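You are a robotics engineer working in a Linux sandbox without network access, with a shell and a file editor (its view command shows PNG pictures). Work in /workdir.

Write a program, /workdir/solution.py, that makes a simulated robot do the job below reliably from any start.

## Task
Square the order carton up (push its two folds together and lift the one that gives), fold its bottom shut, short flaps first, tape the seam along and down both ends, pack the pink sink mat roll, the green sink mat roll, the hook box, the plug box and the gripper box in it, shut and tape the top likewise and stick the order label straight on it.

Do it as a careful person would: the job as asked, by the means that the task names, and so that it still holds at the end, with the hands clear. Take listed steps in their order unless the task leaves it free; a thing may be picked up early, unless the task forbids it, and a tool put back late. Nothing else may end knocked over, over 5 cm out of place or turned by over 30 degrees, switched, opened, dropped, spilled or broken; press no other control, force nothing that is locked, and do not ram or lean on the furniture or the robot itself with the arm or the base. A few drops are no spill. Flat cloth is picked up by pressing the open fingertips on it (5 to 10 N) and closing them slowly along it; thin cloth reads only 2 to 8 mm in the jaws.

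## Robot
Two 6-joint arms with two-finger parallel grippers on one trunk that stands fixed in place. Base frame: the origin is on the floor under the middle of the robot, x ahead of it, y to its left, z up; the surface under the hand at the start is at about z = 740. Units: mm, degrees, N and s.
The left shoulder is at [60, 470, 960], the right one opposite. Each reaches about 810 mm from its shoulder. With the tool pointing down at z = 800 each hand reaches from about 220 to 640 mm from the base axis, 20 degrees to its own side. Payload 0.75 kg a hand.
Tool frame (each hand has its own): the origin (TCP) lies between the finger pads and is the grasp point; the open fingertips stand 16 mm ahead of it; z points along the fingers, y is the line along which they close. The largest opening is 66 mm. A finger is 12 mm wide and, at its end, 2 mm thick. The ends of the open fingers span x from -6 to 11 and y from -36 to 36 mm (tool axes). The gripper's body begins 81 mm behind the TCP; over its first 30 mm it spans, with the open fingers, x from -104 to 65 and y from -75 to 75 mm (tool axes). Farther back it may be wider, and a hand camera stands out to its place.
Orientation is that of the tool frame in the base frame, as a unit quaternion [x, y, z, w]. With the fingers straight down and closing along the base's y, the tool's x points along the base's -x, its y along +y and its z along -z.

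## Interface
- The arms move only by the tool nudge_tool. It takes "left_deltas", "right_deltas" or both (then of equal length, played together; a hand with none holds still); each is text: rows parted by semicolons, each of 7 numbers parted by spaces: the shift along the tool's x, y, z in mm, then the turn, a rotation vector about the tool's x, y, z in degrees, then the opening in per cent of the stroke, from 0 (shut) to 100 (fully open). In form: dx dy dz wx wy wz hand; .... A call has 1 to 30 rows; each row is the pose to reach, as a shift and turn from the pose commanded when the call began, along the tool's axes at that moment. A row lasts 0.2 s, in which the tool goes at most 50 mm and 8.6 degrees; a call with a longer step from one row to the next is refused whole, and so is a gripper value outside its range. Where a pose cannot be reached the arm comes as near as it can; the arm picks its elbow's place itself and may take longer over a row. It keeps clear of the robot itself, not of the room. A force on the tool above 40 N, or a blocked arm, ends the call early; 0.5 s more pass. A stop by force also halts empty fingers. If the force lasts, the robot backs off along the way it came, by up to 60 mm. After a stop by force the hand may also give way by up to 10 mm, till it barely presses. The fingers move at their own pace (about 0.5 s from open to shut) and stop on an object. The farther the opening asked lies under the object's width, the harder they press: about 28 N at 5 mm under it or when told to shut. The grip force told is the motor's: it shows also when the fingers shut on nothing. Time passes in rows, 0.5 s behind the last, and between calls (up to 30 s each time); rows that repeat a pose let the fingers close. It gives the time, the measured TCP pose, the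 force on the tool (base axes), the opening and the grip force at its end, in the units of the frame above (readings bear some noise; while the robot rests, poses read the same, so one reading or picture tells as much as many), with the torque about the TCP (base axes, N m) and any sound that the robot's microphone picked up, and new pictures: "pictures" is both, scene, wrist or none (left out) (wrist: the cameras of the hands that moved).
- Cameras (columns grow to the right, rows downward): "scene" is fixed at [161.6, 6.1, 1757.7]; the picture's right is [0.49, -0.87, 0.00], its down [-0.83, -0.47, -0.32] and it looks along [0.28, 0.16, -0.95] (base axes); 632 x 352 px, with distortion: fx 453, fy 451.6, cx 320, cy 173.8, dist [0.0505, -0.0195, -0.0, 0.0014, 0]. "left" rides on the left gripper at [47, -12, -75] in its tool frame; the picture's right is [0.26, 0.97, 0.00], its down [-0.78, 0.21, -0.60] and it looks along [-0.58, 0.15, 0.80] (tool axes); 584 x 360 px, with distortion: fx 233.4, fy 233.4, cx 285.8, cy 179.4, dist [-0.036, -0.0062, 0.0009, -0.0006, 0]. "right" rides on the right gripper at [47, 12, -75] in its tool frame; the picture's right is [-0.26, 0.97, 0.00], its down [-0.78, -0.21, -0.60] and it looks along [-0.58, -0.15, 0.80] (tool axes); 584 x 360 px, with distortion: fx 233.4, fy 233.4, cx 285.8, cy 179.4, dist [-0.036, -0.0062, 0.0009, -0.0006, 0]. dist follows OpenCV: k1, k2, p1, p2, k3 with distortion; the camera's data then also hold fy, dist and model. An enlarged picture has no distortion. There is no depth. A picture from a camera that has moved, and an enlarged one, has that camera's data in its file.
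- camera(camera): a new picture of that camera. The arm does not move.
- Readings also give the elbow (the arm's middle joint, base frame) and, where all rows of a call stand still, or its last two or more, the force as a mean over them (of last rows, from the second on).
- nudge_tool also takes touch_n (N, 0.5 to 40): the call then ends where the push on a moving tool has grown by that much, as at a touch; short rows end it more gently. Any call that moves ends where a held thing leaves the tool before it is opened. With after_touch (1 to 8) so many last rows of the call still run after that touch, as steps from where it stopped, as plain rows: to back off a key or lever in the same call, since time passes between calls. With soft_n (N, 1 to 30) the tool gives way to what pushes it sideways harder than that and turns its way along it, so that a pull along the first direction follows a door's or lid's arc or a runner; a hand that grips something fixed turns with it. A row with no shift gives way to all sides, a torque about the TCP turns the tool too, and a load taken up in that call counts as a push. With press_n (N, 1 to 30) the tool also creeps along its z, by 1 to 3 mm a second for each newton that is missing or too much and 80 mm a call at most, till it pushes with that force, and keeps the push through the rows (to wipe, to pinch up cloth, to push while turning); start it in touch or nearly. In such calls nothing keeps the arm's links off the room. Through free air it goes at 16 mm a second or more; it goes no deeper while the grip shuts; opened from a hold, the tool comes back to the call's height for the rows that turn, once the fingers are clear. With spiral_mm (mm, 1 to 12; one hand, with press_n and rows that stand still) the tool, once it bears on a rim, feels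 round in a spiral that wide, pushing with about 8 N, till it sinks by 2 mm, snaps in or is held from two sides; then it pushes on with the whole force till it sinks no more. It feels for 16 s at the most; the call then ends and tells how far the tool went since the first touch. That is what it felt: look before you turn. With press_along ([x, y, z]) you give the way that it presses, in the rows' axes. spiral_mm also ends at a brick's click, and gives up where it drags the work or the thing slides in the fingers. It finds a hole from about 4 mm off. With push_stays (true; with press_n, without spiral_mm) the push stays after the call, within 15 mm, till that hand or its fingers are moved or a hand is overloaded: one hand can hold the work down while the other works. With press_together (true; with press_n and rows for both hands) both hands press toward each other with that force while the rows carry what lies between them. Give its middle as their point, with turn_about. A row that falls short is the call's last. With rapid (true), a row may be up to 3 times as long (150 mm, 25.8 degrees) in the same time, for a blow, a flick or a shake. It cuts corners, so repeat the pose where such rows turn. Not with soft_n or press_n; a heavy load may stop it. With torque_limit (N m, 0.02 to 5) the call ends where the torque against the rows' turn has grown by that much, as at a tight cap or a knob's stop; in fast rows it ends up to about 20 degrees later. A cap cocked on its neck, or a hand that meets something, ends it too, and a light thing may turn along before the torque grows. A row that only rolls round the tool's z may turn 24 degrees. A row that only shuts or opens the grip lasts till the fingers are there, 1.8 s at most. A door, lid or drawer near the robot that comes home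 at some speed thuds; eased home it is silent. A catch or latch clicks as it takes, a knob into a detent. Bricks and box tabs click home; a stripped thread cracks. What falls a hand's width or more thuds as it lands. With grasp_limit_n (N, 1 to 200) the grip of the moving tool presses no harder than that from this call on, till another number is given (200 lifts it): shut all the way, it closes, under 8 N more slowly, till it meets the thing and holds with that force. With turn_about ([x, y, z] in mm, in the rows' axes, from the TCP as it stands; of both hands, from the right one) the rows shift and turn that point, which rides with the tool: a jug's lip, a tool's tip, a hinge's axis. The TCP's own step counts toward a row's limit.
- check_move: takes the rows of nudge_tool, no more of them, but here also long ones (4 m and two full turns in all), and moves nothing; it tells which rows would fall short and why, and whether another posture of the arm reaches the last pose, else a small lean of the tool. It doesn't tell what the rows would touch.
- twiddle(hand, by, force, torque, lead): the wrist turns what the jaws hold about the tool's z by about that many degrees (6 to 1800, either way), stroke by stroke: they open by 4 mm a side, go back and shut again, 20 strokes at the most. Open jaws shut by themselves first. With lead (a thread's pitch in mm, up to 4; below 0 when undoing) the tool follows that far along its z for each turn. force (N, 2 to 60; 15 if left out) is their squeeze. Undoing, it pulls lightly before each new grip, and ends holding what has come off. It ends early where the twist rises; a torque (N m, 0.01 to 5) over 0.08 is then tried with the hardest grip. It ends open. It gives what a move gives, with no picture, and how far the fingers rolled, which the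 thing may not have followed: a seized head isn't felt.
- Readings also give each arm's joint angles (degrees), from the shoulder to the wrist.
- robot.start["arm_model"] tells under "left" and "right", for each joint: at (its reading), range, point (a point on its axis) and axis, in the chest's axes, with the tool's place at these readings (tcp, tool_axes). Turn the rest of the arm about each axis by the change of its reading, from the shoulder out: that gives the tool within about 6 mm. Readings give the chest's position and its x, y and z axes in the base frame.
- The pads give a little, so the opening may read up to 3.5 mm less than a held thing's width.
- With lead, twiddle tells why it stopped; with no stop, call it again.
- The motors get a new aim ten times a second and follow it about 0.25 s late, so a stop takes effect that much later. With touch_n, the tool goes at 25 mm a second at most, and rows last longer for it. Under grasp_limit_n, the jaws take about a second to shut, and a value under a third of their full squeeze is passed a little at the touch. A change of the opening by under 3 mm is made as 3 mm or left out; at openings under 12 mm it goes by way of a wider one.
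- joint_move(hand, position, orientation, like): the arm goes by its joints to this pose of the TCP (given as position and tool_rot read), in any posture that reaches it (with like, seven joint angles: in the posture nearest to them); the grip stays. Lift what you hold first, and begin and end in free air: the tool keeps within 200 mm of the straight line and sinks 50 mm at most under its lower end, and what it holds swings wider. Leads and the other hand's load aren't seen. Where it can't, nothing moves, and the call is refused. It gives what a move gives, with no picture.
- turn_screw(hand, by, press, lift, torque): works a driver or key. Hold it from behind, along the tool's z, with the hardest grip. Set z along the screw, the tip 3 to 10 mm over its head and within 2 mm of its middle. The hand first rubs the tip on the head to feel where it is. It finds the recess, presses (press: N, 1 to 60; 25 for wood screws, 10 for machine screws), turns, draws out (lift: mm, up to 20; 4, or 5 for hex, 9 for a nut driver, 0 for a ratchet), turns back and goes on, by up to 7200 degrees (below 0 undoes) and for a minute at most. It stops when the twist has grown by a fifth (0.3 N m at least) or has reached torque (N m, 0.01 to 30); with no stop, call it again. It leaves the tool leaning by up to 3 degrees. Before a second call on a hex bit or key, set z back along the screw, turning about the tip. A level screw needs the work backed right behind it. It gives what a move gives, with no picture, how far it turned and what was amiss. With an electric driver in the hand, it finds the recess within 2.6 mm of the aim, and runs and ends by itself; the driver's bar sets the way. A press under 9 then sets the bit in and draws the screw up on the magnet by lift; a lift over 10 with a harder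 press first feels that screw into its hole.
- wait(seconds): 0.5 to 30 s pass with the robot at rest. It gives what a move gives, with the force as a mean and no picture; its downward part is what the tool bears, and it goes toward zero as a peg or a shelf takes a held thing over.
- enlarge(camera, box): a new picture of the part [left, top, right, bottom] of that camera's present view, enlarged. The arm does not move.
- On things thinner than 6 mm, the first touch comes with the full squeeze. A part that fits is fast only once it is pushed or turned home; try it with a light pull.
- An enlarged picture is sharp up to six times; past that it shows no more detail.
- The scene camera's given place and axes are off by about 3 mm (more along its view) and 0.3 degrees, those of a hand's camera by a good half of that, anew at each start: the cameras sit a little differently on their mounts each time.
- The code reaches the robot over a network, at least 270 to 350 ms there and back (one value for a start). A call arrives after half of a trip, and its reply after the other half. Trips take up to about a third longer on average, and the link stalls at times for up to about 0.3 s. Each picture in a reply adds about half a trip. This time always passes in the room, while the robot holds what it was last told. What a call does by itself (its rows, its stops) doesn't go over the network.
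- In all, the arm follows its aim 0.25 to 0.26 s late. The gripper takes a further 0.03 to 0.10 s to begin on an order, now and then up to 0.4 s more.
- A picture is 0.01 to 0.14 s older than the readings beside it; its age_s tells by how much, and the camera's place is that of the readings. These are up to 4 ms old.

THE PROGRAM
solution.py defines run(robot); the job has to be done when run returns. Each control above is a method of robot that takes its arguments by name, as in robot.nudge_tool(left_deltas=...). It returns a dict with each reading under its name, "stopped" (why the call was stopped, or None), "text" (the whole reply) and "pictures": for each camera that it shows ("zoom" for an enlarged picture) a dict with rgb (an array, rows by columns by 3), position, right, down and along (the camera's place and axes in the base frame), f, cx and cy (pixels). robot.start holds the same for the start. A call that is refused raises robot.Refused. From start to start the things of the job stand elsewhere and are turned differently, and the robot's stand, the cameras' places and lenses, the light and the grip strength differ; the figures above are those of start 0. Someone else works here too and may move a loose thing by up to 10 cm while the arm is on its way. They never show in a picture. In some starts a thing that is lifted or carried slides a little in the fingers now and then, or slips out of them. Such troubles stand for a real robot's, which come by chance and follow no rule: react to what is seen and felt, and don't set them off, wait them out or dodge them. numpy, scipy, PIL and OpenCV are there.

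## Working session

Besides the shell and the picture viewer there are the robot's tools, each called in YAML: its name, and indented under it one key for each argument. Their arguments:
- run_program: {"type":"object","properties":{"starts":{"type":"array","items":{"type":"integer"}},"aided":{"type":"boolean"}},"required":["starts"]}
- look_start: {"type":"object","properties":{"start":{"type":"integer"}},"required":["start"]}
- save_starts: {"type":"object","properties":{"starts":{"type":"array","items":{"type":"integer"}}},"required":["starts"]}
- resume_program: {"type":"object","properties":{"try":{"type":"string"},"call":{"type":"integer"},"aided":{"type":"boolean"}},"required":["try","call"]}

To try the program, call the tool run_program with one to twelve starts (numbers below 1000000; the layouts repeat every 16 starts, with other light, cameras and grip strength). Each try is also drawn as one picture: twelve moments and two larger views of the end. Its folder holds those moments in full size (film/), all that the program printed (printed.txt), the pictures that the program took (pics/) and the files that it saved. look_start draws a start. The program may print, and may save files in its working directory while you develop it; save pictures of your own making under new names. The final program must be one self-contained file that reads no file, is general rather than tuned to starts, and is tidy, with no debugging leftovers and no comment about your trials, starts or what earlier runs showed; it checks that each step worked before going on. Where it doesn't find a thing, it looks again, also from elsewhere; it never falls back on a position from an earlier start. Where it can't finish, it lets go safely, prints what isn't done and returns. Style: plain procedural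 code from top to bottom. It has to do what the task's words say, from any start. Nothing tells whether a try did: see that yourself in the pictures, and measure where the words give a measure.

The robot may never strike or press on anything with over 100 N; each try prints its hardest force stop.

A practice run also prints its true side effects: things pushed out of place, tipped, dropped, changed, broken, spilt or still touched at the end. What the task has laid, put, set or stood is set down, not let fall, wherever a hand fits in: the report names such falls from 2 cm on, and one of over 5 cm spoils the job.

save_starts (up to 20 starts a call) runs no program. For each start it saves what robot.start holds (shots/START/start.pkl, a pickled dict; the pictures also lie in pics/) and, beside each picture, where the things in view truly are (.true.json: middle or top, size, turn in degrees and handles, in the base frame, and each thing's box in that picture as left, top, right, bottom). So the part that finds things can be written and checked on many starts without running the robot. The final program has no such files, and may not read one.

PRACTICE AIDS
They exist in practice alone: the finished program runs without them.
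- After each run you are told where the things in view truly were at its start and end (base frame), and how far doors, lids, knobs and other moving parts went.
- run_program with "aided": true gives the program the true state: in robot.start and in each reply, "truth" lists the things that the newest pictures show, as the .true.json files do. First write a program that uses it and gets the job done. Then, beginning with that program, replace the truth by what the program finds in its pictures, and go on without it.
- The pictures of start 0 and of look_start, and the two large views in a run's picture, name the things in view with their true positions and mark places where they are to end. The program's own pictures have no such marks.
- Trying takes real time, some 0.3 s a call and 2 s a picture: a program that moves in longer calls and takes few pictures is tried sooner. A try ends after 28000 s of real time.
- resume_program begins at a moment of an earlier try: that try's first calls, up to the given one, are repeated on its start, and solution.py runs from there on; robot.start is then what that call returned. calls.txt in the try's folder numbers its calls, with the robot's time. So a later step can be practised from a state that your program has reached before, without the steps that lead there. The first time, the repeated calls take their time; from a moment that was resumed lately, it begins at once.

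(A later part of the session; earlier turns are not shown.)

run_program:
  starts: [17,18,22,26,50,51,28,30,31,33,37,43]
  aided: true

```text
start 17: the program ran to its end; ended at 1868 s after 1107 calls; force stops 0; side effects: none; picture: runs/092_start17/film.png
truly, at the start (base frame, mm): order carton middle [396.0, 90.0, 742.0], turned -93.0 degrees; sink mat roll middle [464.0, 300.0, 760.0], turned -169.0 degrees; order carton inside top [351.0, 92.0, 828.0], turned -93.0 degrees; sink mat roll middle [427.0, 418.0, 760.0], turned 2.0 degrees; hook box middle [350.0, -241.0, 757.0], turned -23.0 degrees; plug box middle [447.0, -239.0, 757.0], turned -1.0 degrees; gripper box middle [533.0, -232.0, 755.0], turned 5.0 degrees; order label middle [646.0, 315.0, 815.0], turned -77.0 degrees; order carton back wall middle [388.0, -80.0, 752.0], turned to 178.0 degrees (shut 90.0, open 0.0); order carton back bottom flap middle [294.0, -76.0, 752.0], turned to 0.0 degrees (shut 90.0, open 0.0); order carton left wall middle [397.0, 125.0, 749.0], turned to 2.0 degrees (shut 90.0, open 0.0); order carton left top flap middle [487.0, 121.0, 749.0], turned to 0.0 degrees (shut 90.0, open 0.0); order carton back top flap middle [482.0, -84.0, 752.0], turned to 0.0 degrees (shut 90.0, open 0.0); order carton front bottom flap middle [302.0, 94.0, 742.0], turned to 0.0 degrees (shut 90.0, open 0.0); order carton left bottom flap middle [308.0, 129.0, 749.0], turned to 0.0 degrees (shut 90.0, open 0.0); order carton front top flap middle [490.0, 86.0, 742.0], turned to 0.0 degrees (shut 90.0, open 0.0)
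truly, at the end (base frame, mm): order carton middle [400.0, 79.0, 792.0], turned 0.0 degrees; order label middle [401.0, 31.0, 845.0], turned -90.0 degrees; door lever middle [139.0, 672.0, 1021.0], turned to -0.0 degrees (shut 0.0, open 40.0); stock tape roll middle [430.0, 530.0, 764.0], turned -90.0 degrees; red tape gun middle [461.0, -353.0, 769.0], turned -5.0 degrees
truly, parts that move: order carton back wall turns from 90 (shut) to 0 (open) degrees: 178 at the start, 45 to 178 on the way, 90.7 at the end; order carton back bottom flap turns from 90 (shut) to 0 (open) degrees: 0 at the start, -104.7 to 90.3 on the way, 90 at the end; order carton left wall turns from 90 (shut) to 0 (open) degrees: 2 at the start, 2 to 135 on the way, 89.3 at the end; order carton left top flap turns from 90 (shut) to 0 (open) degrees: 0 at the start, 0 to 124.8 on the way, 90 at the end; order carton back top flap turns from 90 (shut) to 0 (open) degrees: 0 at the start, -105.3 to 90.3 on the way, 90.2 at the end; order carton front bottom flap turns from 90 (shut) to 0 (open) degrees: 0 at the start, -106.4 to 90.3 on the way, 90 at the end; order carton left bottom flap turns from 90 (shut) to 0 (open) degrees: 0 at the start, 0 to 122.3 on the way, 89.7 at the end; order carton front top flap turns from 90 (shut) to 0 (open) degrees: 0 at the start, -105.8 to 90.3 on the way, 90.2 at the end

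start 18: the program ran to its end; ended at 2042 s after 1152 calls; force stops 0; side effects: none; picture: runs/092_start18/film.png
truly, at the start (base frame, mm): sink mat roll middle [400.0, 328.0, 760.0], turned 179.0 degrees; order carton inside top [395.0, 120.0, 828.0], turned -90.0 degrees; sink mat roll middle [410.0, 385.0, 760.0], turned 0.0 degrees; hook box middle [345.0, -230.0, 757.0], turned 0.0 degrees; plug box middle [440.0, -230.0, 757.0], turned 0.0 degrees; gripper box middle [518.0, -221.0, 755.0], turned 173.0 degrees; order label middle [620.0, 330.0, 815.0], turned -90.0 degrees; order carton back bottom flap middle [346.0, -50.0, 752.0], turned to 0.0 degrees (shut 90.0, open 0.0); order carton back wall middle [440.0, -50.0, 752.0], turned to 178.0 degrees (shut 90.0, open 0.0); order carton left wall middle [440.0, 155.0, 749.0], turned to 2.0 degrees (shut 90.0, open 0.0); order carton left bottom flap middle [350.0, 155.0, 749.0], turned to 0.0 degrees (shut 90.0, open 0.0); order carton front bottom flap middle [346.0, 120.0, 742.0], turned to 0.0 degrees (shut 90.0, open 0.0); order carton back top flap middle [534.0, -50.0, 752.0], turned to 0.0 degrees (shut 90.0, open 0.0); order carton left top flap middle [530.0, 155.0, 749.0], turned to 0.0 degrees (shut 90.0, open 0.0); order carton front top flap middle [534.0, 120.0, 742.0], turned to 0.0 degrees (shut 90.0, open 0.0); label feeder middle [646.0, 330.0, 777.0], turned -90.0 degrees
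truly, at the end (base frame, mm): order carton middle [397.0, 84.0, 792.0], turned 0.0 degrees; order label middle [402.0, 36.0, 845.0], turned -90.0 degrees; door lever middle [139.0, 672.0, 1021.0], turned to -0.0 degrees (shut 0.0, open 40.0); stock tape roll middle [430.0, 530.0, 764.0], turned -90.0 degrees; red tape gun middle [453.0, -354.0, 769.0], turned 2.0 degrees
truly, parts that move: order carton back bottom flap turns from 90 (shut) to 0 (open) degrees: 0 at the start, -107.1 to 90.3 on the way, 90 at the end; order carton back wall turns from 90 (shut) to 0 (open) degrees: 178 at the start, 45 to 178 on the way, 90.8 at the end; order carton left wall turns from 90 (shut) to 0 (open) degrees: 2 at the start, 2 to 135 on the way, 89.2 at the end; order carton left bottom flap turns from 90 (shut) to 0 (open) degrees: 0 at the start, 0 to 126.6 on the way, 89.7 at the end; order carton front bottom flap turns from 90 (shut) to 0 (open) degrees: 0 at the start, -107.6 to 90.3 on the way, 90 at the end; order carton back top flap turns from 90 (shut) to 0 (open) degrees: 0 at the start, -106.7 to 90.3 on the way, 90.1 at the end; order carton left top flap turns from 90 (shut) to 0 (open) degrees: 0 at the start, 0 to 125.2 on the way, 90 at the end; order carton front top flap turns from 90 (shut) to 0 (open) degrees: 0 at the start, -108.2 to 90.3 on the way, 90.3 at the end

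start 22: the program ran to its end; ended at 1794 s after 1033 calls; force stops 0; side effects: none; picture: runs/092_start22/film.png
truly, at the start (base frame, mm): sink mat roll middle [372.0, 313.0, 760.0], turned -173.0 degrees; order carton inside top [395.0, 120.0, 828.0], turned -90.0 degrees; sink mat roll middle [410.0, 385.0, 760.0], turned 0.0 degrees; hook box middle [345.0, -230.0, 757.0], turned 0.0 degrees; plug box middle [440.0, -230.0, 757.0], turned 0.0 degrees; gripper box middle [530.0, -230.0, 755.0], turned 0.0 degrees; order label middle [620.0, 330.0, 815.0], turned -90.0 degrees; order carton back bottom flap middle [346.0, -50.0, 752.0], turned to 0.0 degrees (shut 90.0, open 0.0); order carton left bottom flap middle [350.0, 155.0, 749.0], turned to 0.0 degrees (shut 90.0, open 0.0); order carton left wall middle [440.0, 155.0, 749.0], turned to 2.0 degrees (shut 90.0, open 0.0); order carton back wall middle [440.0, -50.0, 752.0], turned to 178.0 degrees (shut 90.0, open 0.0); order carton front bottom flap middle [346.0, 120.0, 742.0], turned to 0.0 degrees (shut 90.0, open 0.0); order carton left top flap middle [530.0, 155.0, 749.0], turned to 0.0 degrees (shut 90.0, open 0.0); order carton back top flap middle [534.0, -50.0, 752.0], turned to 0.0 degrees (shut 90.0, open 0.0); order carton front top flap middle [534.0, 120.0, 742.0], turned to 0.0 degrees (shut 90.0, open 0.0); label feeder middle [646.0, 330.0, 777.0], turned -90.0 degrees
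truly, at the end (base frame, mm): order carton middle [405.0, 83.0, 792.0], turned 0.0 degrees; order label middle [405.0, 36.0, 845.0], turned -90.0 degrees; door lever middle [139.0, 672.0, 1021.0], turned to -0.0 degrees (shut 0.0, open 40.0); stock tape roll middle [430.0, 530.0, 764.0], turned -90.0 degrees; red tape gun middle [462.0, -358.0, 769.0], turned 3.0 degrees
truly, parts that move: order carton back bottom flap turns from 90 (shut) to 0 (open) degrees: 0 at the start, -105.8 to 90.3 on the way, 90 at the end; order carton left bottom flap turns from 90 (shut) to 0 (open) degrees: 0 at the start, 0 to 125.1 on the way, 89.7 at the end; order carton left wall turns from 90 (shut) to 0 (open) degrees: 2 at the start, 2 to 135 on the way, 89.5 at the end; order carton back wall turns from 90 (shut) to 0 (open) degrees: 178 at the start, 45 to 178 on the way, 90.5 at the end; order carton front bottom flap turns from 90 (shut) to 0 (open) degrees: 0 at the start, -105.1 to 90.3 on the way, 90 at the end; order carton left top flap turns from 90 (shut) to 0 (open) degrees: 0 at the start, 0 to 125.7 on the way, 90 at the end; order carton back top flap turns from 90 (shut) to 0 (open) degrees: 0 at the start, -105.5 to 90.3 on the way, 90.1 at the end; order carton front top flap turns from 90 (shut) to 0 (open) degrees: 0 at the start, -107.9 to 90.3 on the way, 90.3 at the end

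start 26: the program ran to its end; ended at 2352 s after 1378 calls; force stops 0; side effects: none; picture: runs/092_start26/film.png
truly, at the start (base frame, mm): order carton middle [437.0, 93.0, 742.0], turned -95.0 degrees; sink mat roll middle [448.0, 290.0, 760.0], turned -10.0 degrees; order carton inside top [393.0, 97.0, 828.0], turned -95.0 degrees; sink mat roll middle [461.0, 385.0, 760.0], turned 14.0 degrees; hook box middle [349.0, -243.0, 757.0], turned -4.0 degrees; plug box middle [450.0, -241.0, 757.0], turned -7.0 degrees; gripper box middle [528.0, -228.0, 755.0], turned 0.0 degrees; order label middle [642.0, 360.0, 815.0], turned -96.0 degrees; order carton left wall middle [440.0, 128.0, 749.0], turned to 2.0 degrees (shut 90.0, open 0.0); order carton left bottom flap middle [350.0, 135.0, 749.0], turned to 0.0 degrees (shut 90.0, open 0.0); order carton back bottom flap middle [330.0, -69.0, 752.0], turned to 0.0 degrees (shut 90.0, open 0.0); order carton left top flap middle [530.0, 121.0, 749.0], turned to 0.0 degrees (shut 90.0, open 0.0); order carton front bottom flap middle [344.0, 100.0, 742.0], turned to 0.0 degrees (shut 90.0, open 0.0); stock tape roll middle [430.0, 530.0, 764.0], turned -90.0 degrees; order carton back wall middle [424.0, -76.0, 752.0], turned to 178.0 degrees (shut 90.0, open 0.0); label feeder middle [667.0, 357.0, 777.0], turned -96.0 degrees
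truly, at the end (base frame, mm): order carton middle [394.0, 79.0, 792.0], turned 3.0 degrees; order label middle [401.0, 34.0, 845.0], turned -87.0 degrees; door lever middle [139.0, 672.0, 1021.0], turned to -0.0 degrees (shut 0.0, open 40.0); stock tape roll middle [430.0, 530.0, 764.0], turned -90.0 degrees
truly, parts that move: order carton left wall turns from 90 (shut) to 0 (open) degrees: 2 at the start, 2 to 135 on the way, 89 at the end; order carton left bottom flap turns from 90 (shut) to 0 (open) degrees: 0 at the start, 0 to 125.6 on the way, 89.7 at the end; order carton back bottom flap turns from 90 (shut) to 0 (open) degrees: 0 at the start, -105.3 to 90.3 on the way, 90 at the end; order carton left top flap turns from 90 (shut) to 0 (open) degrees: 0 at the start, 0 to 124.3 on the way, 89.9 at the end; order carton front bottom flap turns from 90 (shut) to 0 (open) degrees: 0 at the start, -106.7 to 90.3 on the way, 90 at the end; order carton back wall turns from 90 (shut) to 0 (open) degrees: 178 at the start, 45 to 178 on the way, 91 at the end; door lever turns from 0 (shut) to 40 (open) degrees: -0 at the start, -0 to -0 on the way, -0 at the end; order carton front top flap turns from 90 (shut) to 0 (open) degrees: 0 at the start, -107.1 to 90.3 on the way, 90.2 at the end

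start 50: the program ran to its end; ended at 1480 s after 797 calls; force stops 0; side effects: none; picture: runs/092_start50/film.png
truly, at the start (base frame, mm): sink mat roll middle [400.0, 328.0, 760.0], turned 179.0 degrees; order carton inside top [395.0, 120.0, 828.0], turned -90.0 degrees; sink mat roll middle [410.0, 385.0, 760.0], turned 0.0 degrees; hook box middle [345.0, -230.0, 757.0], turned 0.0 degrees; plug box middle [440.0, -230.0, 757.0], turned 0.0 degrees; gripper box middle [518.0, -221.0, 755.0], turned 173.0 degrees; order label middle [620.0, 330.0, 815.0], turned -90.0 degrees; order carton back bottom flap middle [346.0, -50.0, 752.0], turned to 0.0 degrees (shut 90.0, open 0.0); order carton right bottom flap middle [350.0, -85.0, 745.0], turned to -0.0 degrees (shut 90.0, open 0.0); order carton back wall middle [440.0, -50.0, 752.0], turned to 178.0 degrees (shut 90.0, open 0.0); order carton left wall middle [440.0, 155.0, 749.0], turned to 2.0 degrees (shut 90.0, open 0.0); order carton left bottom flap middle [350.0, 155.0, 749.0], turned to 0.0 degrees (shut 90.0, open 0.0); order carton front bottom flap middle [346.0, 120.0, 742.0], turned to 0.0 degrees (shut 90.0, open 0.0); order carton back top flap middle [534.0, -50.0, 752.0], turned to 0.0 degrees (shut 90.0, open 0.0); order carton left top flap middle [530.0, 155.0, 749.0], turned to 0.0 degrees (shut 90.0, open 0.0); order carton front top flap middle [534.0, 120.0, 742.0], turned to 0.0 degrees (shut 90.0, open 0.0)
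truly, at the end (base frame, mm): order carton middle [380.0, -89.0, 792.0], turned -179.0 degrees; sink mat roll middle [375.0, -65.0, 768.0], turned -179.0 degrees; sink mat roll middle [370.0, 49.0, 767.0], turned 0.0 degrees; plug box middle [372.0, -4.0, 761.0], turned 0.0 degrees; gripper box middle [554.0, -161.0, 755.0], turned 174.0 degrees; order label middle [620.0, 330.0, 815.0], turned -90.0 degrees; door lever middle [139.0, 672.0, 1021.0], turned to -0.0 degrees (shut 0.0, open 40.0); stock tape roll middle [430.0, 530.0, 764.0], turned -90.0 degrees; order carton back top flap middle [375.0, 97.0, 884.0], turned to -16.9 degrees (shut 90.0, open 0.0)
truly, parts that move: order carton back bottom flap turns from 90 (shut) to 0 (open) degrees: 0 at the start, -109.3 to 90.3 on the way, 90.1 at the end; order carton right bottom flap turns from 90 (shut) to 0 (open) degrees: -0 at the start, -1.1 to 129.4 on the way, 89.8 at the end; order carton back wall turns from 90 (shut) to 0 (open) degrees: 178 at the start, 45 to 178 on the way, 90.3 at the end; order carton left wall turns from 90 (shut) to 0 (open) degrees: 2 at the start, 2 to 135 on the way, 89.7 at the end; order carton left bottom flap turns from 90 (shut) to 0 (open) degrees: 0 at the start, 0 to 126.4 on the way, 89.8 at the end; order carton front bottom flap turns from 90 (shut) to 0 (open) degrees: 0 at the start, -107.1 to 90.3 on the way, 90.1 at the end; order carton back top flap turns from 90 (shut) to 0 (open) degrees: 0 at the start, -20.7 to 1.4 on the way, -16.9 at the end; order carton left top flap turns from 90 (shut) to 0 (open) degrees: 0 at the start, 0 to 0.1 on the way, 0.1 at the end

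start 51: the program ran to its end; ended at 2502 s after 1225 calls; force stops 0; side effects: none; picture: runs/092_start51/film.png
truly, at the start (base frame, mm): sink mat roll middle [410.0, 310.0, 760.0], turned 0.0 degrees; order carton inside top [395.0, 120.0, 828.0], turned -90.0 degrees; sink mat roll middle [410.0, 385.0, 760.0], turned 0.0 degrees; hook box middle [295.0, -224.0, 757.0], turned 79.0 degrees; plug box middle [440.0, -230.0, 757.0], turned 0.0 degrees; gripper box middle [561.0, -235.0, 755.0], turned -12.0 degrees; order label middle [620.0, 330.0, 815.0], turned -90.0 degrees; order carton back bottom flap middle [346.0, -50.0, 752.0], turned to 0.0 degrees (shut 90.0, open 0.0); order carton left bottom flap middle [350.0, 155.0, 749.0], turned to 0.0 degrees (shut 90.0, open 0.0); order carton left wall middle [440.0, 155.0, 749.0], turned to 2.0 degrees (shut 90.0, open 0.0); order carton back wall middle [440.0, -50.0, 752.0], turned to 178.0 degrees (shut 90.0, open 0.0); order carton front bottom flap middle [346.0, 120.0, 742.0], turned to 0.0 degrees (shut 90.0, open 0.0); order carton left top flap middle [530.0, 155.0, 749.0], turned to 0.0 degrees (shut 90.0, open 0.0); order carton back top flap middle [534.0, -50.0, 752.0], turned to 0.0 degrees (shut 90.0, open 0.0); label feeder middle [646.0, 330.0, 777.0], turned -90.0 degrees; red tape gun middle [458.0, -358.0, 769.0], turned 5.0 degrees
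truly, at the end (base frame, mm): order carton middle [404.0, 77.0, 792.0], turned -1.0 degrees; order label middle [408.0, 28.0, 845.0], turned -91.0 degrees; door lever middle [139.0, 672.0, 1021.0], turned to -0.0 degrees (shut 0.0, open 40.0); stock tape roll middle [430.0, 530.0, 764.0], turned -90.0 degrees
truly, parts that move: order carton back bottom flap turns from 90 (shut) to 0 (open) degrees: 0 at the start, -107.3 to 90.3 on the way, 90 at the end; order carton left bottom flap turns from 90 (shut) to 0 (open) degrees: 0 at the start, 0 to 123.7 on the way, 89.7 at the end; order carton left wall turns from 90 (shut) to 0 (open) degrees: 2 at the start, 2 to 135 on the way, 89.1 at the end; order carton back wall turns from 90 (shut) to 0 (open) degrees: 178 at the start, 45 to 178 on the way, 90.9 at the end; order carton front bottom flap turns from 90 (shut) to 0 (open) degrees: 0 at the start, -106.4 to 90.3 on the way, 90 at the end; order carton left top flap turns from 90 (shut) to 0 (open) degrees: 0 at the start, 0 to 122.3 on the way, 89.9 at the end; order carton back top flap turns from 90 (shut) to 0 (open) degrees: 0 at the start, -107.1 to 90.3 on the way, 90.1 at the end; door lever turns from 0 (shut) to 40 (open) degrees: -0 at the start, -0 to -0 on the way, -0 at the end

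start 28: the program ran to its end; ended at 2022 s after 1157 calls; force stops 0; side effects: none; picture: runs/092_start28/film.png
truly, at the start (base frame, mm): order carton middle [440.0, 120.0, 742.0], turned -90.0 degrees; sink mat roll middle [410.0, 310.0, 760.0], turned 0.0 degrees; order carton inside top [395.0, 120.0, 828.0], turned -90.0 degrees; sink mat roll middle [410.0, 385.0, 760.0], turned 0.0 degrees; hook box middle [345.0, -230.0, 757.0], turned 0.0 degrees; plug box middle [440.0, -230.0, 757.0], turned 0.0 degrees; gripper box middle [530.0, -230.0, 755.0], turned 0.0 degrees; order label middle [620.0, 330.0, 815.0], turned -90.0 degrees; order carton back bottom flap middle [346.0, -50.0, 752.0], turned to 0.0 degrees (shut 90.0, open 0.0); order carton back wall middle [440.0, -50.0, 752.0], turned to 178.0 degrees (shut 90.0, open 0.0); order carton left wall middle [440.0, 155.0, 749.0], turned to 2.0 degrees (shut 90.0, open 0.0); order carton back top flap middle [534.0, -50.0, 752.0], turned to 0.0 degrees (shut 90.0, open 0.0); order carton left bottom flap middle [350.0, 155.0, 749.0], turned to 0.0 degrees (shut 90.0, open 0.0); order carton front bottom flap middle [346.0, 120.0, 742.0], turned to 0.0 degrees (shut 90.0, open 0.0); order carton left top flap middle [530.0, 155.0, 749.0], turned to 0.0 degrees (shut 90.0, open 0.0); stock tape roll middle [430.0, 530.0, 764.0], turned -90.0 degrees
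truly, at the end (base frame, mm): order carton middle [400.0, 80.0, 792.0], turned 2.0 degrees; order label middle [406.0, 34.0, 845.0], turned -88.0 degrees; door lever middle [139.0, 672.0, 1021.0], turned to -0.0 degrees (shut 0.0, open 40.0); stock tape roll middle [430.0, 530.0, 764.0], turned -90.0 degrees; red tape gun middle [452.0, -361.0, 769.0], turned 4.0 degrees
truly, parts that move: order carton back bottom flap turns from 90 (shut) to 0 (open) degrees: 0 at the start, -106.1 to 90.3 on the way, 90 at the end; order carton back wall turns from 90 (shut) to 0 (open) degrees: 178 at the start, 45 to 178 on the way, 90.6 at the end; order carton left wall turns from 90 (shut) to 0 (open) degrees: 2 at the start, 2 to 135 on the way, 89.4 at the end; order carton back top flap turns from 90 (shut) to 0 (open) degrees: 0 at the start, -105.4 to 90.3 on the way, 90.1 at the end; order carton left bottom flap turns from 90 (shut) to 0 (open) degrees: 0 at the start, 0 to 123.7 on the way, 89.7 at the end; order carton front bottom flap turns from 90 (shut) to 0 (open) degrees: 0 at the start, -104.7 to 90.3 on the way, 90 at the end; order carton left top flap turns from 90 (shut) to 0 (open) degrees: 0 at the start, 0 to 122.9 on the way, 90 at the end; door lever turns from 0 (shut) to 40 (open) degrees: -0 at the start, -0 to -0 on the way, -0 at the end

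start 30: the program ran to its end; ended at 1845 s after 1011 calls; force stops 0; side effects: none; picture: runs/092_start30/film.png
truly, at the start (base frame, mm): order carton middle [440.0, 120.0, 742.0], turned -90.0 degrees; sink mat roll middle [410.0, 310.0, 760.0], turned 0.0 degrees; order carton inside top [395.0, 120.0, 828.0], turned -90.0 degrees; sink mat roll middle [410.0, 385.0, 760.0], turned 0.0 degrees; hook box middle [345.0, -230.0, 757.0], turned 0.0 degrees; plug box middle [440.0, -230.0, 757.0], turned 0.0 degrees; gripper box middle [530.0, -230.0, 755.0], turned 0.0 degrees; order label middle [620.0, 330.0, 815.0], turned -90.0 degrees; order carton back bottom flap middle [346.0, -50.0, 752.0], turned to 0.0 degrees (shut 90.0, open 0.0); order carton left wall middle [440.0, 155.0, 749.0], turned to 2.0 degrees (shut 90.0, open 0.0); order carton left top flap middle [530.0, 155.0, 749.0], turned to 0.0 degrees (shut 90.0, open 0.0); order carton left bottom flap middle [350.0, 155.0, 749.0], turned to 0.0 degrees (shut 90.0, open 0.0); label feeder middle [646.0, 330.0, 777.0], turned -90.0 degrees; order carton back wall middle [440.0, -50.0, 752.0], turned to 178.0 degrees (shut 90.0, open 0.0); order carton front top flap middle [534.0, 120.0, 742.0], turned to 0.0 degrees (shut 90.0, open 0.0); order carton front bottom flap middle [346.0, 120.0, 742.0], turned to 0.0 degrees (shut 90.0, open 0.0)
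truly, at the end (base frame, mm): order carton middle [403.0, 86.0, 792.0], turned 0.0 degrees; order label middle [408.0, 40.0, 845.0], turned -90.0 degrees; stock tape roll middle [430.0, 530.0, 764.0], turned -90.0 degrees; red tape gun middle [461.0, -356.0, 769.0], turned 0.0 degrees
truly, parts that move: order carton back bottom flap turns from 90 (shut) to 0 (open) degrees: 0 at the start, -107.1 to 90.3 on the way, 90 at the end; order carton left wall turns from 90 (shut) to 0 (open) degrees: 2 at the start, 2 to 135 on the way, 89.5 at the end; order carton left top flap turns from 90 (shut) to 0 (open) degrees: 0 at the start, 0 to 125 on the way, 90 at the end; order carton left bottom flap turns from 90 (shut) to 0 (open) degrees: 0 at the start, 0 to 126.4 on the way, 89.7 at the end; order carton back wall turns from 90 (shut) to 0 (open) degrees: 178 at the start, 45 to 178 on the way, 90.5 at the end; order carton front top flap turns from 90 (shut) to 0 (open) degrees: 0 at the start, -106.8 to 90.3 on the way, 90.3 at the end; order carton front bottom flap turns from 90 (shut) to 0 (open) degrees: 0 at the start, -105.8 to 90.3 on the way, 90 at the end; order carton back top flap turns from 90 (shut) to 0 (open) degrees: 0 at the start, -107.7 to 90.3 on the way, 90.1 at the end

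start 31: the program ran to its end; ended at 1793 s after 1046 calls; force stops 0; side effects: none; picture: runs/092_start31/film.png
truly, at the start (base frame, mm): order carton middle [440.0, 120.0, 742.0], turned -90.0 degrees; sink mat roll middle [410.0, 310.0, 760.0], turned 0.0 degrees; order carton inside top [395.0, 120.0, 828.0], turned -90.0 degrees; sink mat roll middle [410.0, 385.0, 760.0], turned 0.0 degrees; hook box middle [345.0, -230.0, 757.0], turned 0.0 degrees; plug box middle [440.0, -230.0, 757.0], turned 0.0 degrees; gripper box middle [530.0, -230.0, 755.0], turned 0.0 degrees; order label middle [620.0, 330.0, 815.0], turned -90.0 degrees; order carton back bottom flap middle [346.0, -50.0, 752.0], turned to 0.0 degrees (shut 90.0, open 0.0); order carton back wall middle [440.0, -50.0, 752.0], turned to 178.0 degrees (shut 90.0, open 0.0); order carton left bottom flap middle [350.0, 155.0, 749.0], turned to 0.0 degrees (shut 90.0, open 0.0); order carton left wall middle [440.0, 155.0, 749.0], turned to 2.0 degrees (shut 90.0, open 0.0); order carton front bottom flap middle [346.0, 120.0, 742.0], turned to 0.0 degrees (shut 90.0, open 0.0); order carton left top flap middle [530.0, 155.0, 749.0], turned to 0.0 degrees (shut 90.0, open 0.0); stock tape roll middle [430.0, 530.0, 764.0], turned -90.0 degrees; label feeder middle [646.0, 330.0, 777.0], turned -90.0 degrees
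truly, at the end (base frame, mm): order carton middle [396.0, 77.0, 792.0], turned 2.0 degrees; order label middle [404.0, 35.0, 845.0], turned -87.0 degrees; door lever middle [139.0, 672.0, 1021.0], turned to -0.0 degrees (shut 0.0, open 40.0); stock tape roll middle [430.0, 530.0, 764.0], turned -90.0 degrees; red tape gun middle [459.0, -353.0, 769.0], turned 4.0 degrees
truly, parts that move: order carton back bottom flap turns from 90 (shut) to 0 (open) degrees: 0 at the start, -107.1 to 90.3 on the way, 90 at the end; order carton back wall turns from 90 (shut) to 0 (open) degrees: 178 at the start, 45 to 178 on the way, 91.1 at the end; order carton left bottom flap turns from 90 (shut) to 0 (open) degrees: 0 at the start, 0 to 122.8 on the way, 89.7 at the end; order carton left wall turns from 90 (shut) to 0 (open) degrees: 2 at the start, 2 to 135 on the way, 88.9 at the end; order carton front bottom flap turns from 90 (shut) to 0 (open) degrees: 0 at the start, -106.3 to 90.3 on the way, 90 at the end; order carton left top flap turns from 90 (shut) to 0 (open) degrees: 0 at the start, 0 to 123.1 on the way, 89.9 at the end; door lever turns from 0 (shut) to 40 (open) degrees: -0 at the start, -0 to -0 on the way, -0 at the end; order carton front top flap turns from 90 (shut) to 0 (open) degrees: 0 at the start, -107.9 to 90.3 on the way, 90.2 at the end

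start 33: the program ran to its end; ended at 1824 s after 1064 calls; force stops 0; side effects: none; picture: runs/092_start33/film.png
truly, at the start (base frame, mm): order carton middle [396.0, 90.0, 742.0], turned -93.0 degrees; sink mat roll middle [464.0, 300.0, 760.0], turned -169.0 degrees; order carton inside top [351.0, 92.0, 828.0], turned -93.0 degrees; sink mat roll middle [427.0, 418.0, 760.0], turned 2.0 degrees; hook box middle [350.0, -241.0, 757.0], turned -23.0 degrees; plug box middle [447.0, -239.0, 757.0], turned -1.0 degrees; gripper box middle [533.0, -232.0, 755.0], turned 5.0 degrees; order label middle [646.0, 315.0, 815.0], turned -77.0 degrees; order carton left wall middle [397.0, 125.0, 749.0], turned to 2.0 degrees (shut 90.0, open 0.0); order carton left bottom flap middle [308.0, 129.0, 749.0], turned to 0.0 degrees (shut 90.0, open 0.0); order carton left top flap middle [487.0, 121.0, 749.0], turned to 0.0 degrees (shut 90.0, open 0.0); order carton back bottom flap middle [294.0, -76.0, 752.0], turned to 0.0 degrees (shut 90.0, open 0.0); order carton front bottom flap middle [302.0, 94.0, 742.0], turned to 0.0 degrees (shut 90.0, open 0.0); order carton front top flap middle [490.0, 86.0, 742.0], turned to 0.0 degrees (shut 90.0, open 0.0); stock tape roll middle [430.0, 530.0, 764.0], turned -90.0 degrees; order carton back wall middle [388.0, -80.0, 752.0], turned to 178.0 degrees (shut 90.0, open 0.0)
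truly, at the end (base frame, mm): order carton middle [399.0, 82.0, 792.0], turned 0.0 degrees; order label middle [403.0, 36.0, 845.0], turned -90.0 degrees; door lever middle [139.0, 672.0, 1021.0], turned to -0.0 degrees (shut 0.0, open 40.0); stock tape roll middle [430.0, 530.0, 764.0], turned -90.0 degrees; red tape gun middle [456.0, -350.0, 769.0], turned -4.0 degrees
truly, parts that move: order carton left wall turns from 90 (shut) to 0 (open) degrees: 2 at the start, 2 to 135 on the way, 89.6 at the end; order carton left bottom flap turns from 90 (shut) to 0 (open) degrees: 0 at the start, 0 to 125.1 on the way, 89.7 at the end; order carton left top flap turns from 90 (shut) to 0 (open) degrees: 0 at the start, 0 to 125.1 on the way, 90 at the end; order carton back bottom flap turns from 90 (shut) to 0 (open) degrees: 0 at the start, -105.7 to 90.3 on the way, 90 at the end; order carton front bottom flap turns from 90 (shut) to 0 (open) degrees: 0 at the start, -105.7 to 90.3 on the way, 90 at the end; order carton front top flap turns from 90 (shut) to 0 (open) degrees: 0 at the start, -106.7 to 90.3 on the way, 90.3 at the end; order carton back wall turns from 90 (shut) to 0 (open) degrees: 178 at the start, 45 to 178 on the way, 90.4 at the end; door lever turns from 0 (shut) to 40 (open) degrees: -0 at the start, -0 to -0 on the way, -0 at the end

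start 37: the program ran to its end; ended at 1851 s after 1054 calls; force stops 0; side effects: none; picture: runs/092_start37/film.png
truly, at the start (base frame, mm): sink mat roll middle [510.0, 293.0, 760.0], turned -5.0 degrees; order carton inside top [356.0, 105.0, 828.0], turned -85.0 degrees; sink mat roll middle [503.0, 373.0, 760.0], turned 5.0 degrees; hook box middle [347.0, -226.0, 757.0], turned 8.0 degrees; plug box middle [450.0, -229.0, 757.0], turned 22.0 degrees; gripper box middle [541.0, -266.0, 755.0], turned 25.0 degrees; order label middle [687.0, 328.0, 815.0], turned -90.0 degrees; order carton left bottom flap middle [308.0, 136.0, 749.0], turned to 0.0 degrees (shut 90.0, open 0.0); order carton back bottom flap middle [321.0, -68.0, 752.0], turned to 0.0 degrees (shut 90.0, open 0.0); order carton left wall middle [398.0, 144.0, 749.0], turned to 2.0 degrees (shut 90.0, open 0.0); order carton front bottom flap middle [307.0, 101.0, 742.0], turned to 0.0 degrees (shut 90.0, open 0.0); order carton back wall middle [415.0, -60.0, 752.0], turned to 178.0 degrees (shut 90.0, open 0.0); order carton left top flap middle [487.0, 151.0, 749.0], turned to 0.0 degrees (shut 90.0, open 0.0); order carton front top flap middle [494.0, 117.0, 742.0], turned to 0.0 degrees (shut 90.0, open 0.0); order carton back top flap middle [508.0, -53.0, 752.0], turned to 0.0 degrees (shut 90.0, open 0.0)
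truly, at the end (base frame, mm): order carton middle [395.0, 71.0, 792.0], turned 1.0 degrees; order label middle [401.0, 26.0, 845.0], turned -88.0 degrees; door lever middle [139.0, 672.0, 1021.0], turned to -0.0 degrees (shut 0.0, open 40.0); stock tape roll middle [430.0, 530.0, 764.0], turned -90.0 degrees; red tape gun middle [482.0, -390.0, 769.0], turned 1.0 degrees
truly, parts that move: order carton left bottom flap turns from 90 (shut) to 0 (open) degrees: 0 at the start, 0 to 125.6 on the way, 89.7 at the end; order carton back bottom flap turns from 90 (shut) to 0 (open) degrees: 0 at the start, -106.9 to 90.3 on the way, 90 at the end; order carton left wall turns from 90 (shut) to 0 (open) degrees: 2 at the start, 2 to 135 on the way, 89.3 at the end; order carton front bottom flap turns from 90 (shut) to 0 (open) degrees: 0 at the start, -105.9 to 90.3 on the way, 90 at the end; order carton back wall turns from 90 (shut) to 0 (open) degrees: 178 at the start, 45 to 178 on the way, 90.7 at the end; order carton left top flap turns from 90 (shut) to 0 (open) degrees: 0 at the start, 0 to 125.3 on the way, 90 at the end; order carton front top flap turns from 90 (shut) to 0 (open) degrees: 0 at the start, -108.2 to 90.3 on the way, 90.2 at the end; order carton back top flap turns from 90 (shut) to 0 (open) degrees: 0 at the start, -108.9 to 90.3 on the way, 90.2 at the end

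start 43: the program ran to its end; ended at 1913 s after 1135 calls; force stops 0; side effects: none; picture: runs/092_start43/film.png
truly, at the start (base frame, mm): sink mat roll middle [519.0, 307.0, 760.0], turned -176.0 degrees; order carton inside top [412.0, 128.0, 828.0], turned -99.0 degrees; sink mat roll middle [452.0, 393.0, 760.0], turned -2.0 degrees; hook box middle [375.0, -235.0, 757.0], turned -18.0 degrees; plug box middle [500.0, -243.0, 757.0], turned 11.0 degrees; gripper box middle [581.0, -220.0, 755.0], turned -1.0 degrees; order label middle [717.0, 344.0, 815.0], turned -72.0 degrees; order carton back bottom flap middle [337.0, -33.0, 752.0], turned to 0.0 degrees (shut 90.0, open 0.0); order carton back wall middle [430.0, -47.0, 752.0], turned to 178.0 degrees (shut 90.0, open 0.0); order carton left bottom flap middle [373.0, 169.0, 749.0], turned to 0.0 degrees (shut 90.0, open 0.0); order carton back top flap middle [522.0, -62.0, 752.0], turned to 0.0 degrees (shut 90.0, open 0.0); order carton front bottom flap middle [363.0, 135.0, 742.0], turned to 0.0 degrees (shut 90.0, open 0.0); order carton left wall middle [462.0, 155.0, 749.0], turned to 2.0 degrees (shut 90.0, open 0.0); order carton left top flap middle [550.0, 141.0, 749.0], turned to 0.0 degrees (shut 90.0, open 0.0); order carton front top flap middle [549.0, 106.0, 742.0], turned to 0.0 degrees (shut 90.0, open 0.0); red tape gun middle [536.0, -372.0, 769.0], turned 5.0 degrees
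truly, at the end (base frame, mm): order carton middle [395.0, 77.0, 792.0], turned 2.0 degrees; order label middle [400.0, 31.0, 845.0], turned -88.0 degrees; door middle [-100.0, 672.0, 999.0], turned to 0.0 degrees (shut 0.0, open 100.0); stock tape roll middle [480.0, 530.0, 764.0], turned -90.0 degrees
truly, parts that move: order carton back bottom flap turns from 90 (shut) to 0 (open) degrees: 0 at the start, -108.4 to 90.3 on the way, 90 at the end; order carton back wall turns from 90 (shut) to 0 (open) degrees: 178 at the start, 45 to 178 on the way, 90.7 at the end; order carton left bottom flap turns from 90 (shut) to 0 (open) degrees: 0 at the start, 0 to 123.6 on the way, 89.7 at the end; order carton back top flap turns from 90 (shut) to 0 (open) degrees: 0 at the start, -105.7 to 90.3 on the way, 90.1 at the end; order carton front bottom flap turns from 90 (shut) to 0 (open) degrees: 0 at the start, -106.6 to 90.3 on the way, 90 at the end; order carton left wall turns from 90 (shut) to 0 (open) degrees: 2 at the start, 2 to 135 on the way, 89.3 at the end; order carton left top flap turns from 90 (shut) to 0 (open) degrees: 0 at the start, 0 to 124 on the way, 89.9 at the end; order carton front top flap turns from 90 (shut) to 0 (open) degrees: 0 at the start, -107.7 to 90.3 on the way, 90.2 at the end
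```

```bash
cd /workdir; cp -r dev dev_092; for d in runs/092_*; do f=$(find $d -name log.txt); echo "$d: $(tail -1 $f | cut -c1-200) | $(grep -c 'note tape' $f) tape checks"; grep 'note tape' $f | awk '{print $NF}' | tr '\n' ' '; echo; done; cat sum.sh
```

```text
runs/092_start17: ALL DONE | 4 tape checks
0.84 0.86 0.9 0.95 
runs/092_start18: ALL DONE | 5 tape checks
0.84 0.86 0.86 0.23 0.84 
runs/092_start22: ALL DONE | 4 tape checks
0.9 0.84 0.83 0.9 
runs/092_start26: ALL DONE | 7 tape checks
0.85 0.85 0.83 0.3 0.4 0.28 0.9 
runs/092_start28: ALL DONE | 5 tape checks
0.88 0.86 0.36 0.94 0.88 
runs/092_start30: ALL DONE | 4 tape checks
0.83 0.8 0.88 0.87 
runs/092_start31: ALL DONE | 4 tape checks
0.85 0.88 0.81 0.89 
runs/092_start33: ALL DONE | 4 tape checks
0.95 0.86 0.94 0.9 
runs/092_start37: ALL DONE | 4 tape checks
0.92 0.88 0.93 0.87 
runs/092_start43: ALL DONE | 4 tape checks
0.87 0.75 0.91 0.77 
runs/092_start50: left_finger_f | 2 tape checks
0.8 0.8 
runs/092_start51: ALL DONE | 4 tape checks
0.83 0.87 0.89 0.92 
#!/bin/bash
# short report of the newest n runs
cd /workdir; for D in $(ls -d runs/* | sort | tail -n ${1:-1}); do echo "== $D"; grep -E "${G:-Stopped|ALL DONE|STOP|note (walls|stuck)|Trace}" $D/log.txt | cut -c1-${W:-170}; done
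```

```bash
cd /workdir && cat dev/pack.py dev/things.py; f=$(find runs/092_start50 -name log.txt); tail -45 $f | cut -c1-260; cat runs/092_start50/printed.txt | tail -5
```

```text
# ---------------------------------------------------------------- turning over and packing

PACKING_SPOT = A(378, 5, 0)

# For each article: the hand, where it is to lie in the carton, where it is held along its length, and the tilt towards the robot.
GOODS = {
    'pink sink mat roll': ('left', (0, -26), 0, 10),
    'green sink mat roll': ('left', (0, 26), -15, 10),
    'hook box': ('right', (68, 0), -22, 25),
    'plug box': ('right', (-5, 0), 0, 10),
    'gripper box': ('right', (-71, 0), 18, -7),
}
HAND_CORNERS = A([[0, 80, -73], [0, -80, -73], [-110, 0, -90], [72, 0, -73]])


def turn_over():
    """Clamp the carton between the fingertips of both hands and roll it onto its taped bottom, in two quarter turns."""
    def clamp(centre, angle, tilt=0, off=0):
        M = turn(Z, yaw * max(0, 1 - angle / 90)) @ turn(Y, -angle)
        return {h: tip(centre + SIDE[h] * (WIDTH / 2 + BOARD + 1 + off) * M[:, 1],
                       M @ turn(X, SIDE[h] * tilt) @ frame(-SIDE[h] * Y, Z), 100) for h in HANDS}

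    def carry(*clamps, **how):
        move(**{h: [c[h] for c in clamps] for h in HANDS}, **how)

    def press(newtons):
        for h in HANDS:
            bear(h, SIDE[h] * newtons * Y, 16 * Z)

    def quarter(start, angle, end, tilt):
        for firmest in (10, 12, 14):
            carry(clamp(start, angle, off=9), step=20, fix=2)
            for newtons in np.linspace(1, firmest, 4):
                press(newtons)
                carry(clamp(start, angle), step=4, hold=1, give=0)
            T('clamp', round(norm(pose('left')[0] - pose('right')[0])), pic=True)
            carry(clamp(A(*start[:2], TABLE + 235), angle), step=12, give=0)
            T('lifted', round(norm(pose('left')[0] - pose('right')[0])), pic=True)
            if norm(pose('left')[0] - pose('right')[0]) > WIDTH + 28:
                break
            press(0)
            carry(clamp(A(*start[:2], TABLE + 235), angle, off=30), clamp(start, angle, off=30), step=15)
        else:
            raise Trouble('the carton slips from between the hands')
        carry(*[clamp(A(*end[:2], TABLE + 235), angle + a) for a in range(10, 91, 10)], deg=5, give=0)
        T('rolled', round(norm(pose('left')[0] - pose('right')[0])), pic=True)
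        carry(clamp(end + 25 * Z, angle + 90, tilt / 2), step=12, give=6, free=Y)
        T('above', pic=True)
        carry(clamp(end - 3 * Z, angle + 90, tilt), step=4, hold=1, give=0)
        T('down', pic=True)
        press(0)
        carry(clamp(end, angle + 90, tilt, 12), step=4, give=0)

    C, e, _ = look([90] * 4)
    yaw, start = S['carton'][2], C + 20 * e - 28 * Z
    middle, end = A(*start[:2], TABLE + 144), PACKING_SPOT + A(-20, 0, TABLE + 87)
    move(step=45, **{h: swing(h, w) for h, w in clamp(start + 110 * Z, 0, 10, 40).items()})
    quarter(start, 0, middle, 0)
    quarter(middle + 53 * X, 90, end, -16)
    carry(clamp(end + 40 * Z, 180, -25, 35), clamp(end + 150 * Z, 180, -25, 50), step=20)
    park(*HANDS)
    S['upright'], S['carton'] = True, A(*PACKING_SPOT[:2], 0, 90)
    look([0] * 4)


def height(name):
    _, size, middle = THINGS[name]
    return middle + size[2] / 2


def holding(name, centre, axes, *opening):
    """The hand's pose for an article with this middle and these axes."""
    _, _, along, tilt = GOODS[name]
    high = 7 if 'roll' in name else height(name) / 2 - 3
    return (centre + axes @ A(along, 0, high), axes @ turn(Y, -tilt) @ DOWN, *opening)


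def best_grasp(name, place, rise=0):
    """The way to take an article that keeps the hand off the carton's flaps; `rise` lifts it along its approach."""
    hand, size = GOODS[name][0], THINGS[name][1]
    side, options = SIDE[hand], []
    for more in (0, 90, 180, 270) if size[0] == size[1] else (0, 180):
        for lean in (0, 10, 20, 30):
            axes = turn(X, -side * lean) @ turn(Z, place[2] + more)
            p, R = holding(name, A(*place[:2], TABLE + height(name) / 2), axes)
            corners = p + HAND_CORNERS @ R.T
            crowding = max(0, 125 - (side * (corners[:, 1] - S['carton'][1])).min()) + max(0, corners[:, 0].max() - 690)
            cost = 2 * crowding + lean / 2 + strain(hand, p, R) + strain(hand, p + 120 * Z, R)
            options.append((cost, p + rise * axes[:, 2], R))
    return (*min(options, key=lambda option: option[0])[1:], min(100, (size[1] + 22) / 0.66))


def pick(name):
    hand = GOODS[name][0]
    place = hover(name, hand, lambda place, rise: best_grasp(name, place, rise))
    go(hand, best_grasp(name, place), step=10, fix=1)
    grip(hand, 0, grasp_limit_n=12)
    wait(1)
    T('gripped', name, pic=True, hands=hand)
    return go(hand, (*best_grasp(name, place, 60)[:2], 0), step=15, hold=1, give=0) and width(hand) > 20


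def stow(name):
    """Set the held article down in the carton."""
    def inside(y, z, lean):
        return holding(name, A(*C[:2], TABLE + z) + x * e + y * t, turn(e, lean) @ turn(Z, S['carton'][2]))

    hand, (x, y), _, _ = GOODS[name]
    C, e, t = place()
    floor, lean = 2 * BOARD + height(name) / 2, y / 2
    way = [inside(15 * SIDE[hand], 230, -15 * SIDE[hand]), inside(0.2 * y, 130, 0.2 * lean), inside(0.7 * y, floor + 35, 0.8 * lean)]
    held = (go(hand, up(at(hand), TABLE + 255 - at(hand)[0][2])) and go(hand, *swing(hand, way[0]), fix=1)
            and go(hand, *way[1:], step=15, fix=1) and go(hand, inside(y, floor + 6, lean), inside(y, floor - 2, lean), step=6, hold=1, give=0))
    T('stowed', name, held, pic=True, hands=hand)
    grip(hand, min(100, (THINGS[name][1][1] + 9) / 0.66))
    if held and 'roll' in name:
        # Open the fingers beside the roll, to roll it to the wall and leave a lane for the boxes.
        low = tip(A(*C[:2], TABLE + 20), frame(0.18 * e - Z, -e), 0)
        go(hand, back(at(hand), 38), step=12, give=0)
        go(hand, up(low, 42), hold=2, fix=1)
        go(hand, low, *[(*low[:2], opening) for opening in range(10, 101, 10)], step=10, give=0)
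        T('parted', pic=True, hands='left')
        go(hand, up(at(hand, 60), 5), way[1], way[0], step=15, give=0)
    elif held:
        go(hand, back(at(hand), 30), *way[::-1], step=15, give=0)


def look_inside(hand):
    C, e, _ = place()
    go(hand, up(at(hand), max(0, TABLE + 245 - at(hand)[0][2])))
    go(hand, *swing(hand, (A(*C[:2], TABLE + 245) - 70 * e, turn(e, -10 * SIDE[hand]) @ DOWN, 100)), hold=2)
    return view(hand)


def showing(name, cam):
    """How much of the article's colour shows inside the carton, as a share of its size."""
    tint, size, _ = THINGS[name]
    C, e, t = place()
    x, y = np.mgrid[-114:115:3, -78:79:3]
    level = A(*C[:2], TABLE + height(name)) + x[..., None] * e + y[..., None] * t
    return sample(tint(cam['rgb']).astype(np.float32), project(cam, level)).sum() * 9 / size[:2].prod()


def pack():
    flare(PACKING_SPOT)
    cam = None
    for name, (hand, *_) in GOODS.items():
        before = showing(name, cam) if cam else 0
        for _ in range(5):
            if pick(name):
                stow(name)
                cam = look_inside(hand)
                T('note', 'packed', name, round(before, 2), round(showing(name, cam), 2))
            grip(hand, max(S['opening'][hand], 50), grasp_limit_n=200)
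            park(hand)
            look((0, 0, -18, -18))
            if cam and showing(name, cam) > before + 0.3:
                break
        else:
            raise Trouble(f'the {name} could not be packed')
        ck(name[:4])
        T('note', [(k, i0(v['centre'])) for v in S['robot'].truth for k in [v['name'][:4]] if k in ('sink','hook','plug','grip') and abs(v['centre'][1]) < 150])


# ---------------------------------------------------------------- the goods, the tape gun and the label

GUN_HUB, GUN_HANDLE = A(-105.5, 60, 27), A(-227, 33, 0)  # from the roller, as the gun lies

# For each thing: a colour, and the size and middle height of what shows in it (of the gun, its hub).
# The boxes and the gun are looked for on the right, the rolls and the label on the left.
THINGS = {
    'pink sink mat roll': (tinted(-6, 20, 0.15, 0.62), A(200, 37.5, 37.5), 20),
    'green sink mat roll': (tinted(114, 34, 0.13), A(200, 37.5, 37.5), 20),
    'hook box': (tinted(174, 19, 0.14), A(80, 45, 35), 17.5),
    'plug box': (tinted(47, 11, 0.33), A(50, 50, 35), 17.5),
    'gripper box': (pale, A(70, 40, 30), 15),
    'tape gun': (tinted(3, 11, 0.4), A(71, 71, 1), 56),
    'label': (pale, A(114, 76, 1), 74.5),
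}


def drum(centre, axes, diameter, length):
    """A cylinder along the third axis, as a prism of six blocks."""
    return [solid(centre, axes @ turn(Z, a), diameter * 0.99, diameter * 0.265, length) for a in range(0, 180, 30)]


def shape(name, x, y, yaw):
    _, size, height = THINGS[name]
    centre, axes = A(x, y, TABLE + height), turn(Z, yaw)
    if name == 'tape gun':
        return drum(centre, axes, *size[1:]) + [solid(centre + axes @ (GUN_HANDLE - GUN_HUB), axes, 126, 22, 30)]
    if 'roll' in name:
        return drum(centre, axes @ frame(X, Z), size[1], size[0])
    return [solid(centre, axes, *size)]


def candidates(name, cam):
    """Where this picture has patches of the thing's colour and about its size, the likeliest first."""
    tint, size, height = THINGS[name]
    side, out = 1 if 'roll' in name or name == 'label' else -1, []
    for centre, sides, yaw in sorted(blobs(cam, tint, TABLE + height), key=lambda blob: norm(blob[1] - size[:2] - size[2] / 4)):
        fitting = (sides > 0.4 * size[:2]).all() and (sides < size[:2] + 12 + 1.8 * size[2]).all()
        if fitting and 220 < centre[0] < 800 and -80 < side * centre[1] < 600 and all(norm(centre - other[:2]) > 15 for other in out):
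            out.append(A(*centre, yaw))
    return out[:4]


def recognise(name, cam, guess, turns=(0,), least=0.55):
    """The thing's place (x, y, yaw), if this share of its outline fits the picture near the guess."""
    cam = {**cam, 'hiding': cam['hiding'] + S['panels']}
    fits = [fit(lambda x: (shape(name, *x), [cam]), guess + A(0, 0, more), (15, 15, 15), THINGS[name][0],
                spans=(25, 15, 8, 4, 3), spacing=6) for more in turns]
    place, ((found, shown),) = max(fits, key=lambda f: f[1][0, 0])
    T('recognise', name, cam['name'], f1(place), found, shown, SEEN(name, cam, guess, turns))
    return place if found > max(15, least * shown) else None


def search(name, cam, least=0.6):
    turns = range(0, 360, 20) if name == 'tape gun' else (0, -10, 10) if 'roll' in name else range(0, 180, 30)
    for guess in candidates(name, cam):
        close = view('scene', A(*guess[:2], TABLE + 30), 200 if name == 'tape gun' else 120) if cam['name'] == 'scene' else cam
        place = recognise(name, close, guess, turns, least)
        if place is not None:
            return place
    return None


def find(name, hand):
    """Look for a thing with the scene camera and, failing that, with a hand's camera from several places."""
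    side = SIDE[hand]
    for least in (0.6, 0.45):
        place = search(name, view('scene', A(450, 330 * side, TABLE), 330), least)
        for x, y, heading in ((420, 300, -80), (290, 300, 0), (440, 200, 60), (500, 330, 0), (350, 330, -110)):
            if place is None:
                go(hand, up(at(hand), max(0, 990 - at(hand)[0][2])))
                go(hand, *swing(hand, (A(x, side * y, 990), turn(Z, side * heading) @ DOWN)), hold=2)
                place = search(name, view(hand), least)
        if place is not None:
            return place
        park(hand)
    raise Trouble(f'the {name} was not found')


def hover(name, hand, over):
    """Bring the hand down to over(place, rise), looking at the thing on the way; begin anew if it has moved."""
    def sighted():
        for camera in ('scene', hand) if name == 'label' else (hand, 'scene'):
            cam = view(hand) if camera == hand else view('scene', A(*place[:2], TABLE + 50), 120)
            seen = recognise(name, cam, place, least=least)
            if seen is not None:
                return seen
        return None

    place = find(name, hand)
    for least in (0.55, 0.55, 0.45, 0.4):
        for rise in (120, 45):
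            go(hand, *swing(hand, over(place, rise)), step=40, fix=1)
            seen = sighted()
            T('note', 'hover', rise, WHERE(name))
            if seen is None or norm(seen - place) > 12:
                break
            place = seen
        else:
            return place
        go(hand, over(place, 120))
        place = seen if seen is not None else search(name, view(hand))
        if place is None:
            park(hand)
            place = find(name, hand)
    raise Trouble(f'the {name} could not be made out from close by')
left_wrist_torque: [0.02,0.01,-0.03]
left_gripper_width: 65.9
left_finger_for
gripped gripper box t=1452 |r p[595,-158,842] m[21,6,77] u[0,0,0] F[-5,-3,0] w0 || FB=90 FT=-18 LB=90 sh=90 in[378,-2,748],-179
REACH right 605
MISS right [ 9.  5. 17.  1. -4.  0.] [-9. -4. -2.] time_s: 1457.9
left_position: [242.6,449.1,1110.7]
left_tool_rot: [0.028,1.0,0.003,0.0]
left_force: [-0.2,0.1,0.7]
left_wrist_torque: [0.0,0.01,0.01]
left_gripper_width: 65.9
left_finger_forc
REACH right 604
REACH right 604
REACH right 602
REACH right 602
REACH right 601
REACH right 600
REACH right 598
REACH right 598
REACH right 596
REACH right 595
MISS right [ 8.  4. 34.  1. -2. -0.] [ 4. -6.  1.] time_s: 1466.0
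left_position: [242.6,449.1,1110.7]
left_tool_rot: [0.028,1.0,0.003,0.0]
left_force: [0.1,0.0,-1.0]
left_wrist_torque: [-0.01,0.03,0.04]
left_gripper_width: 65.9
left_finger_fo
  look standing [378,-4,1,90,0,0,-18,-18] -> [378.3,-3.5,0.6,90.2] [0,-2,-19,-18] [[137,154]] || BT=-17 in[378,-2,748],-179
Stopped,as the gripper box could not be packed. Not done: pack the goods; shut and tape the top; stick the label on.
MISS right [ 3.  3. 24.  0. -0.  0.] [-4.  8. -4.] time_s: 1478.0
left_position: [249.8,443.5,1120.4]
left_tool_rot: [0.028,1.0,0.002,0.004]
left_force: [1.4,-1.4,2.9]
left_mean force: [2.28,-0.73,2.38]
left_wrist_torque: [0.03,0.04,0.01]
l
MISS right [ 3.  3. 19. -0. -0. -0.] [ 3. -7.  1.] time_s: 1479.7
left_position: [249.8,443.5,1120.3]
left_tool_rot: [0.028,1.0,0.002,0.004]
left_force: [1.5,-1.0,2.2]
left_wrist_torque: [-0.01,0.04,0.0]
left_gripper_width: 65.9
left_finger_f
```

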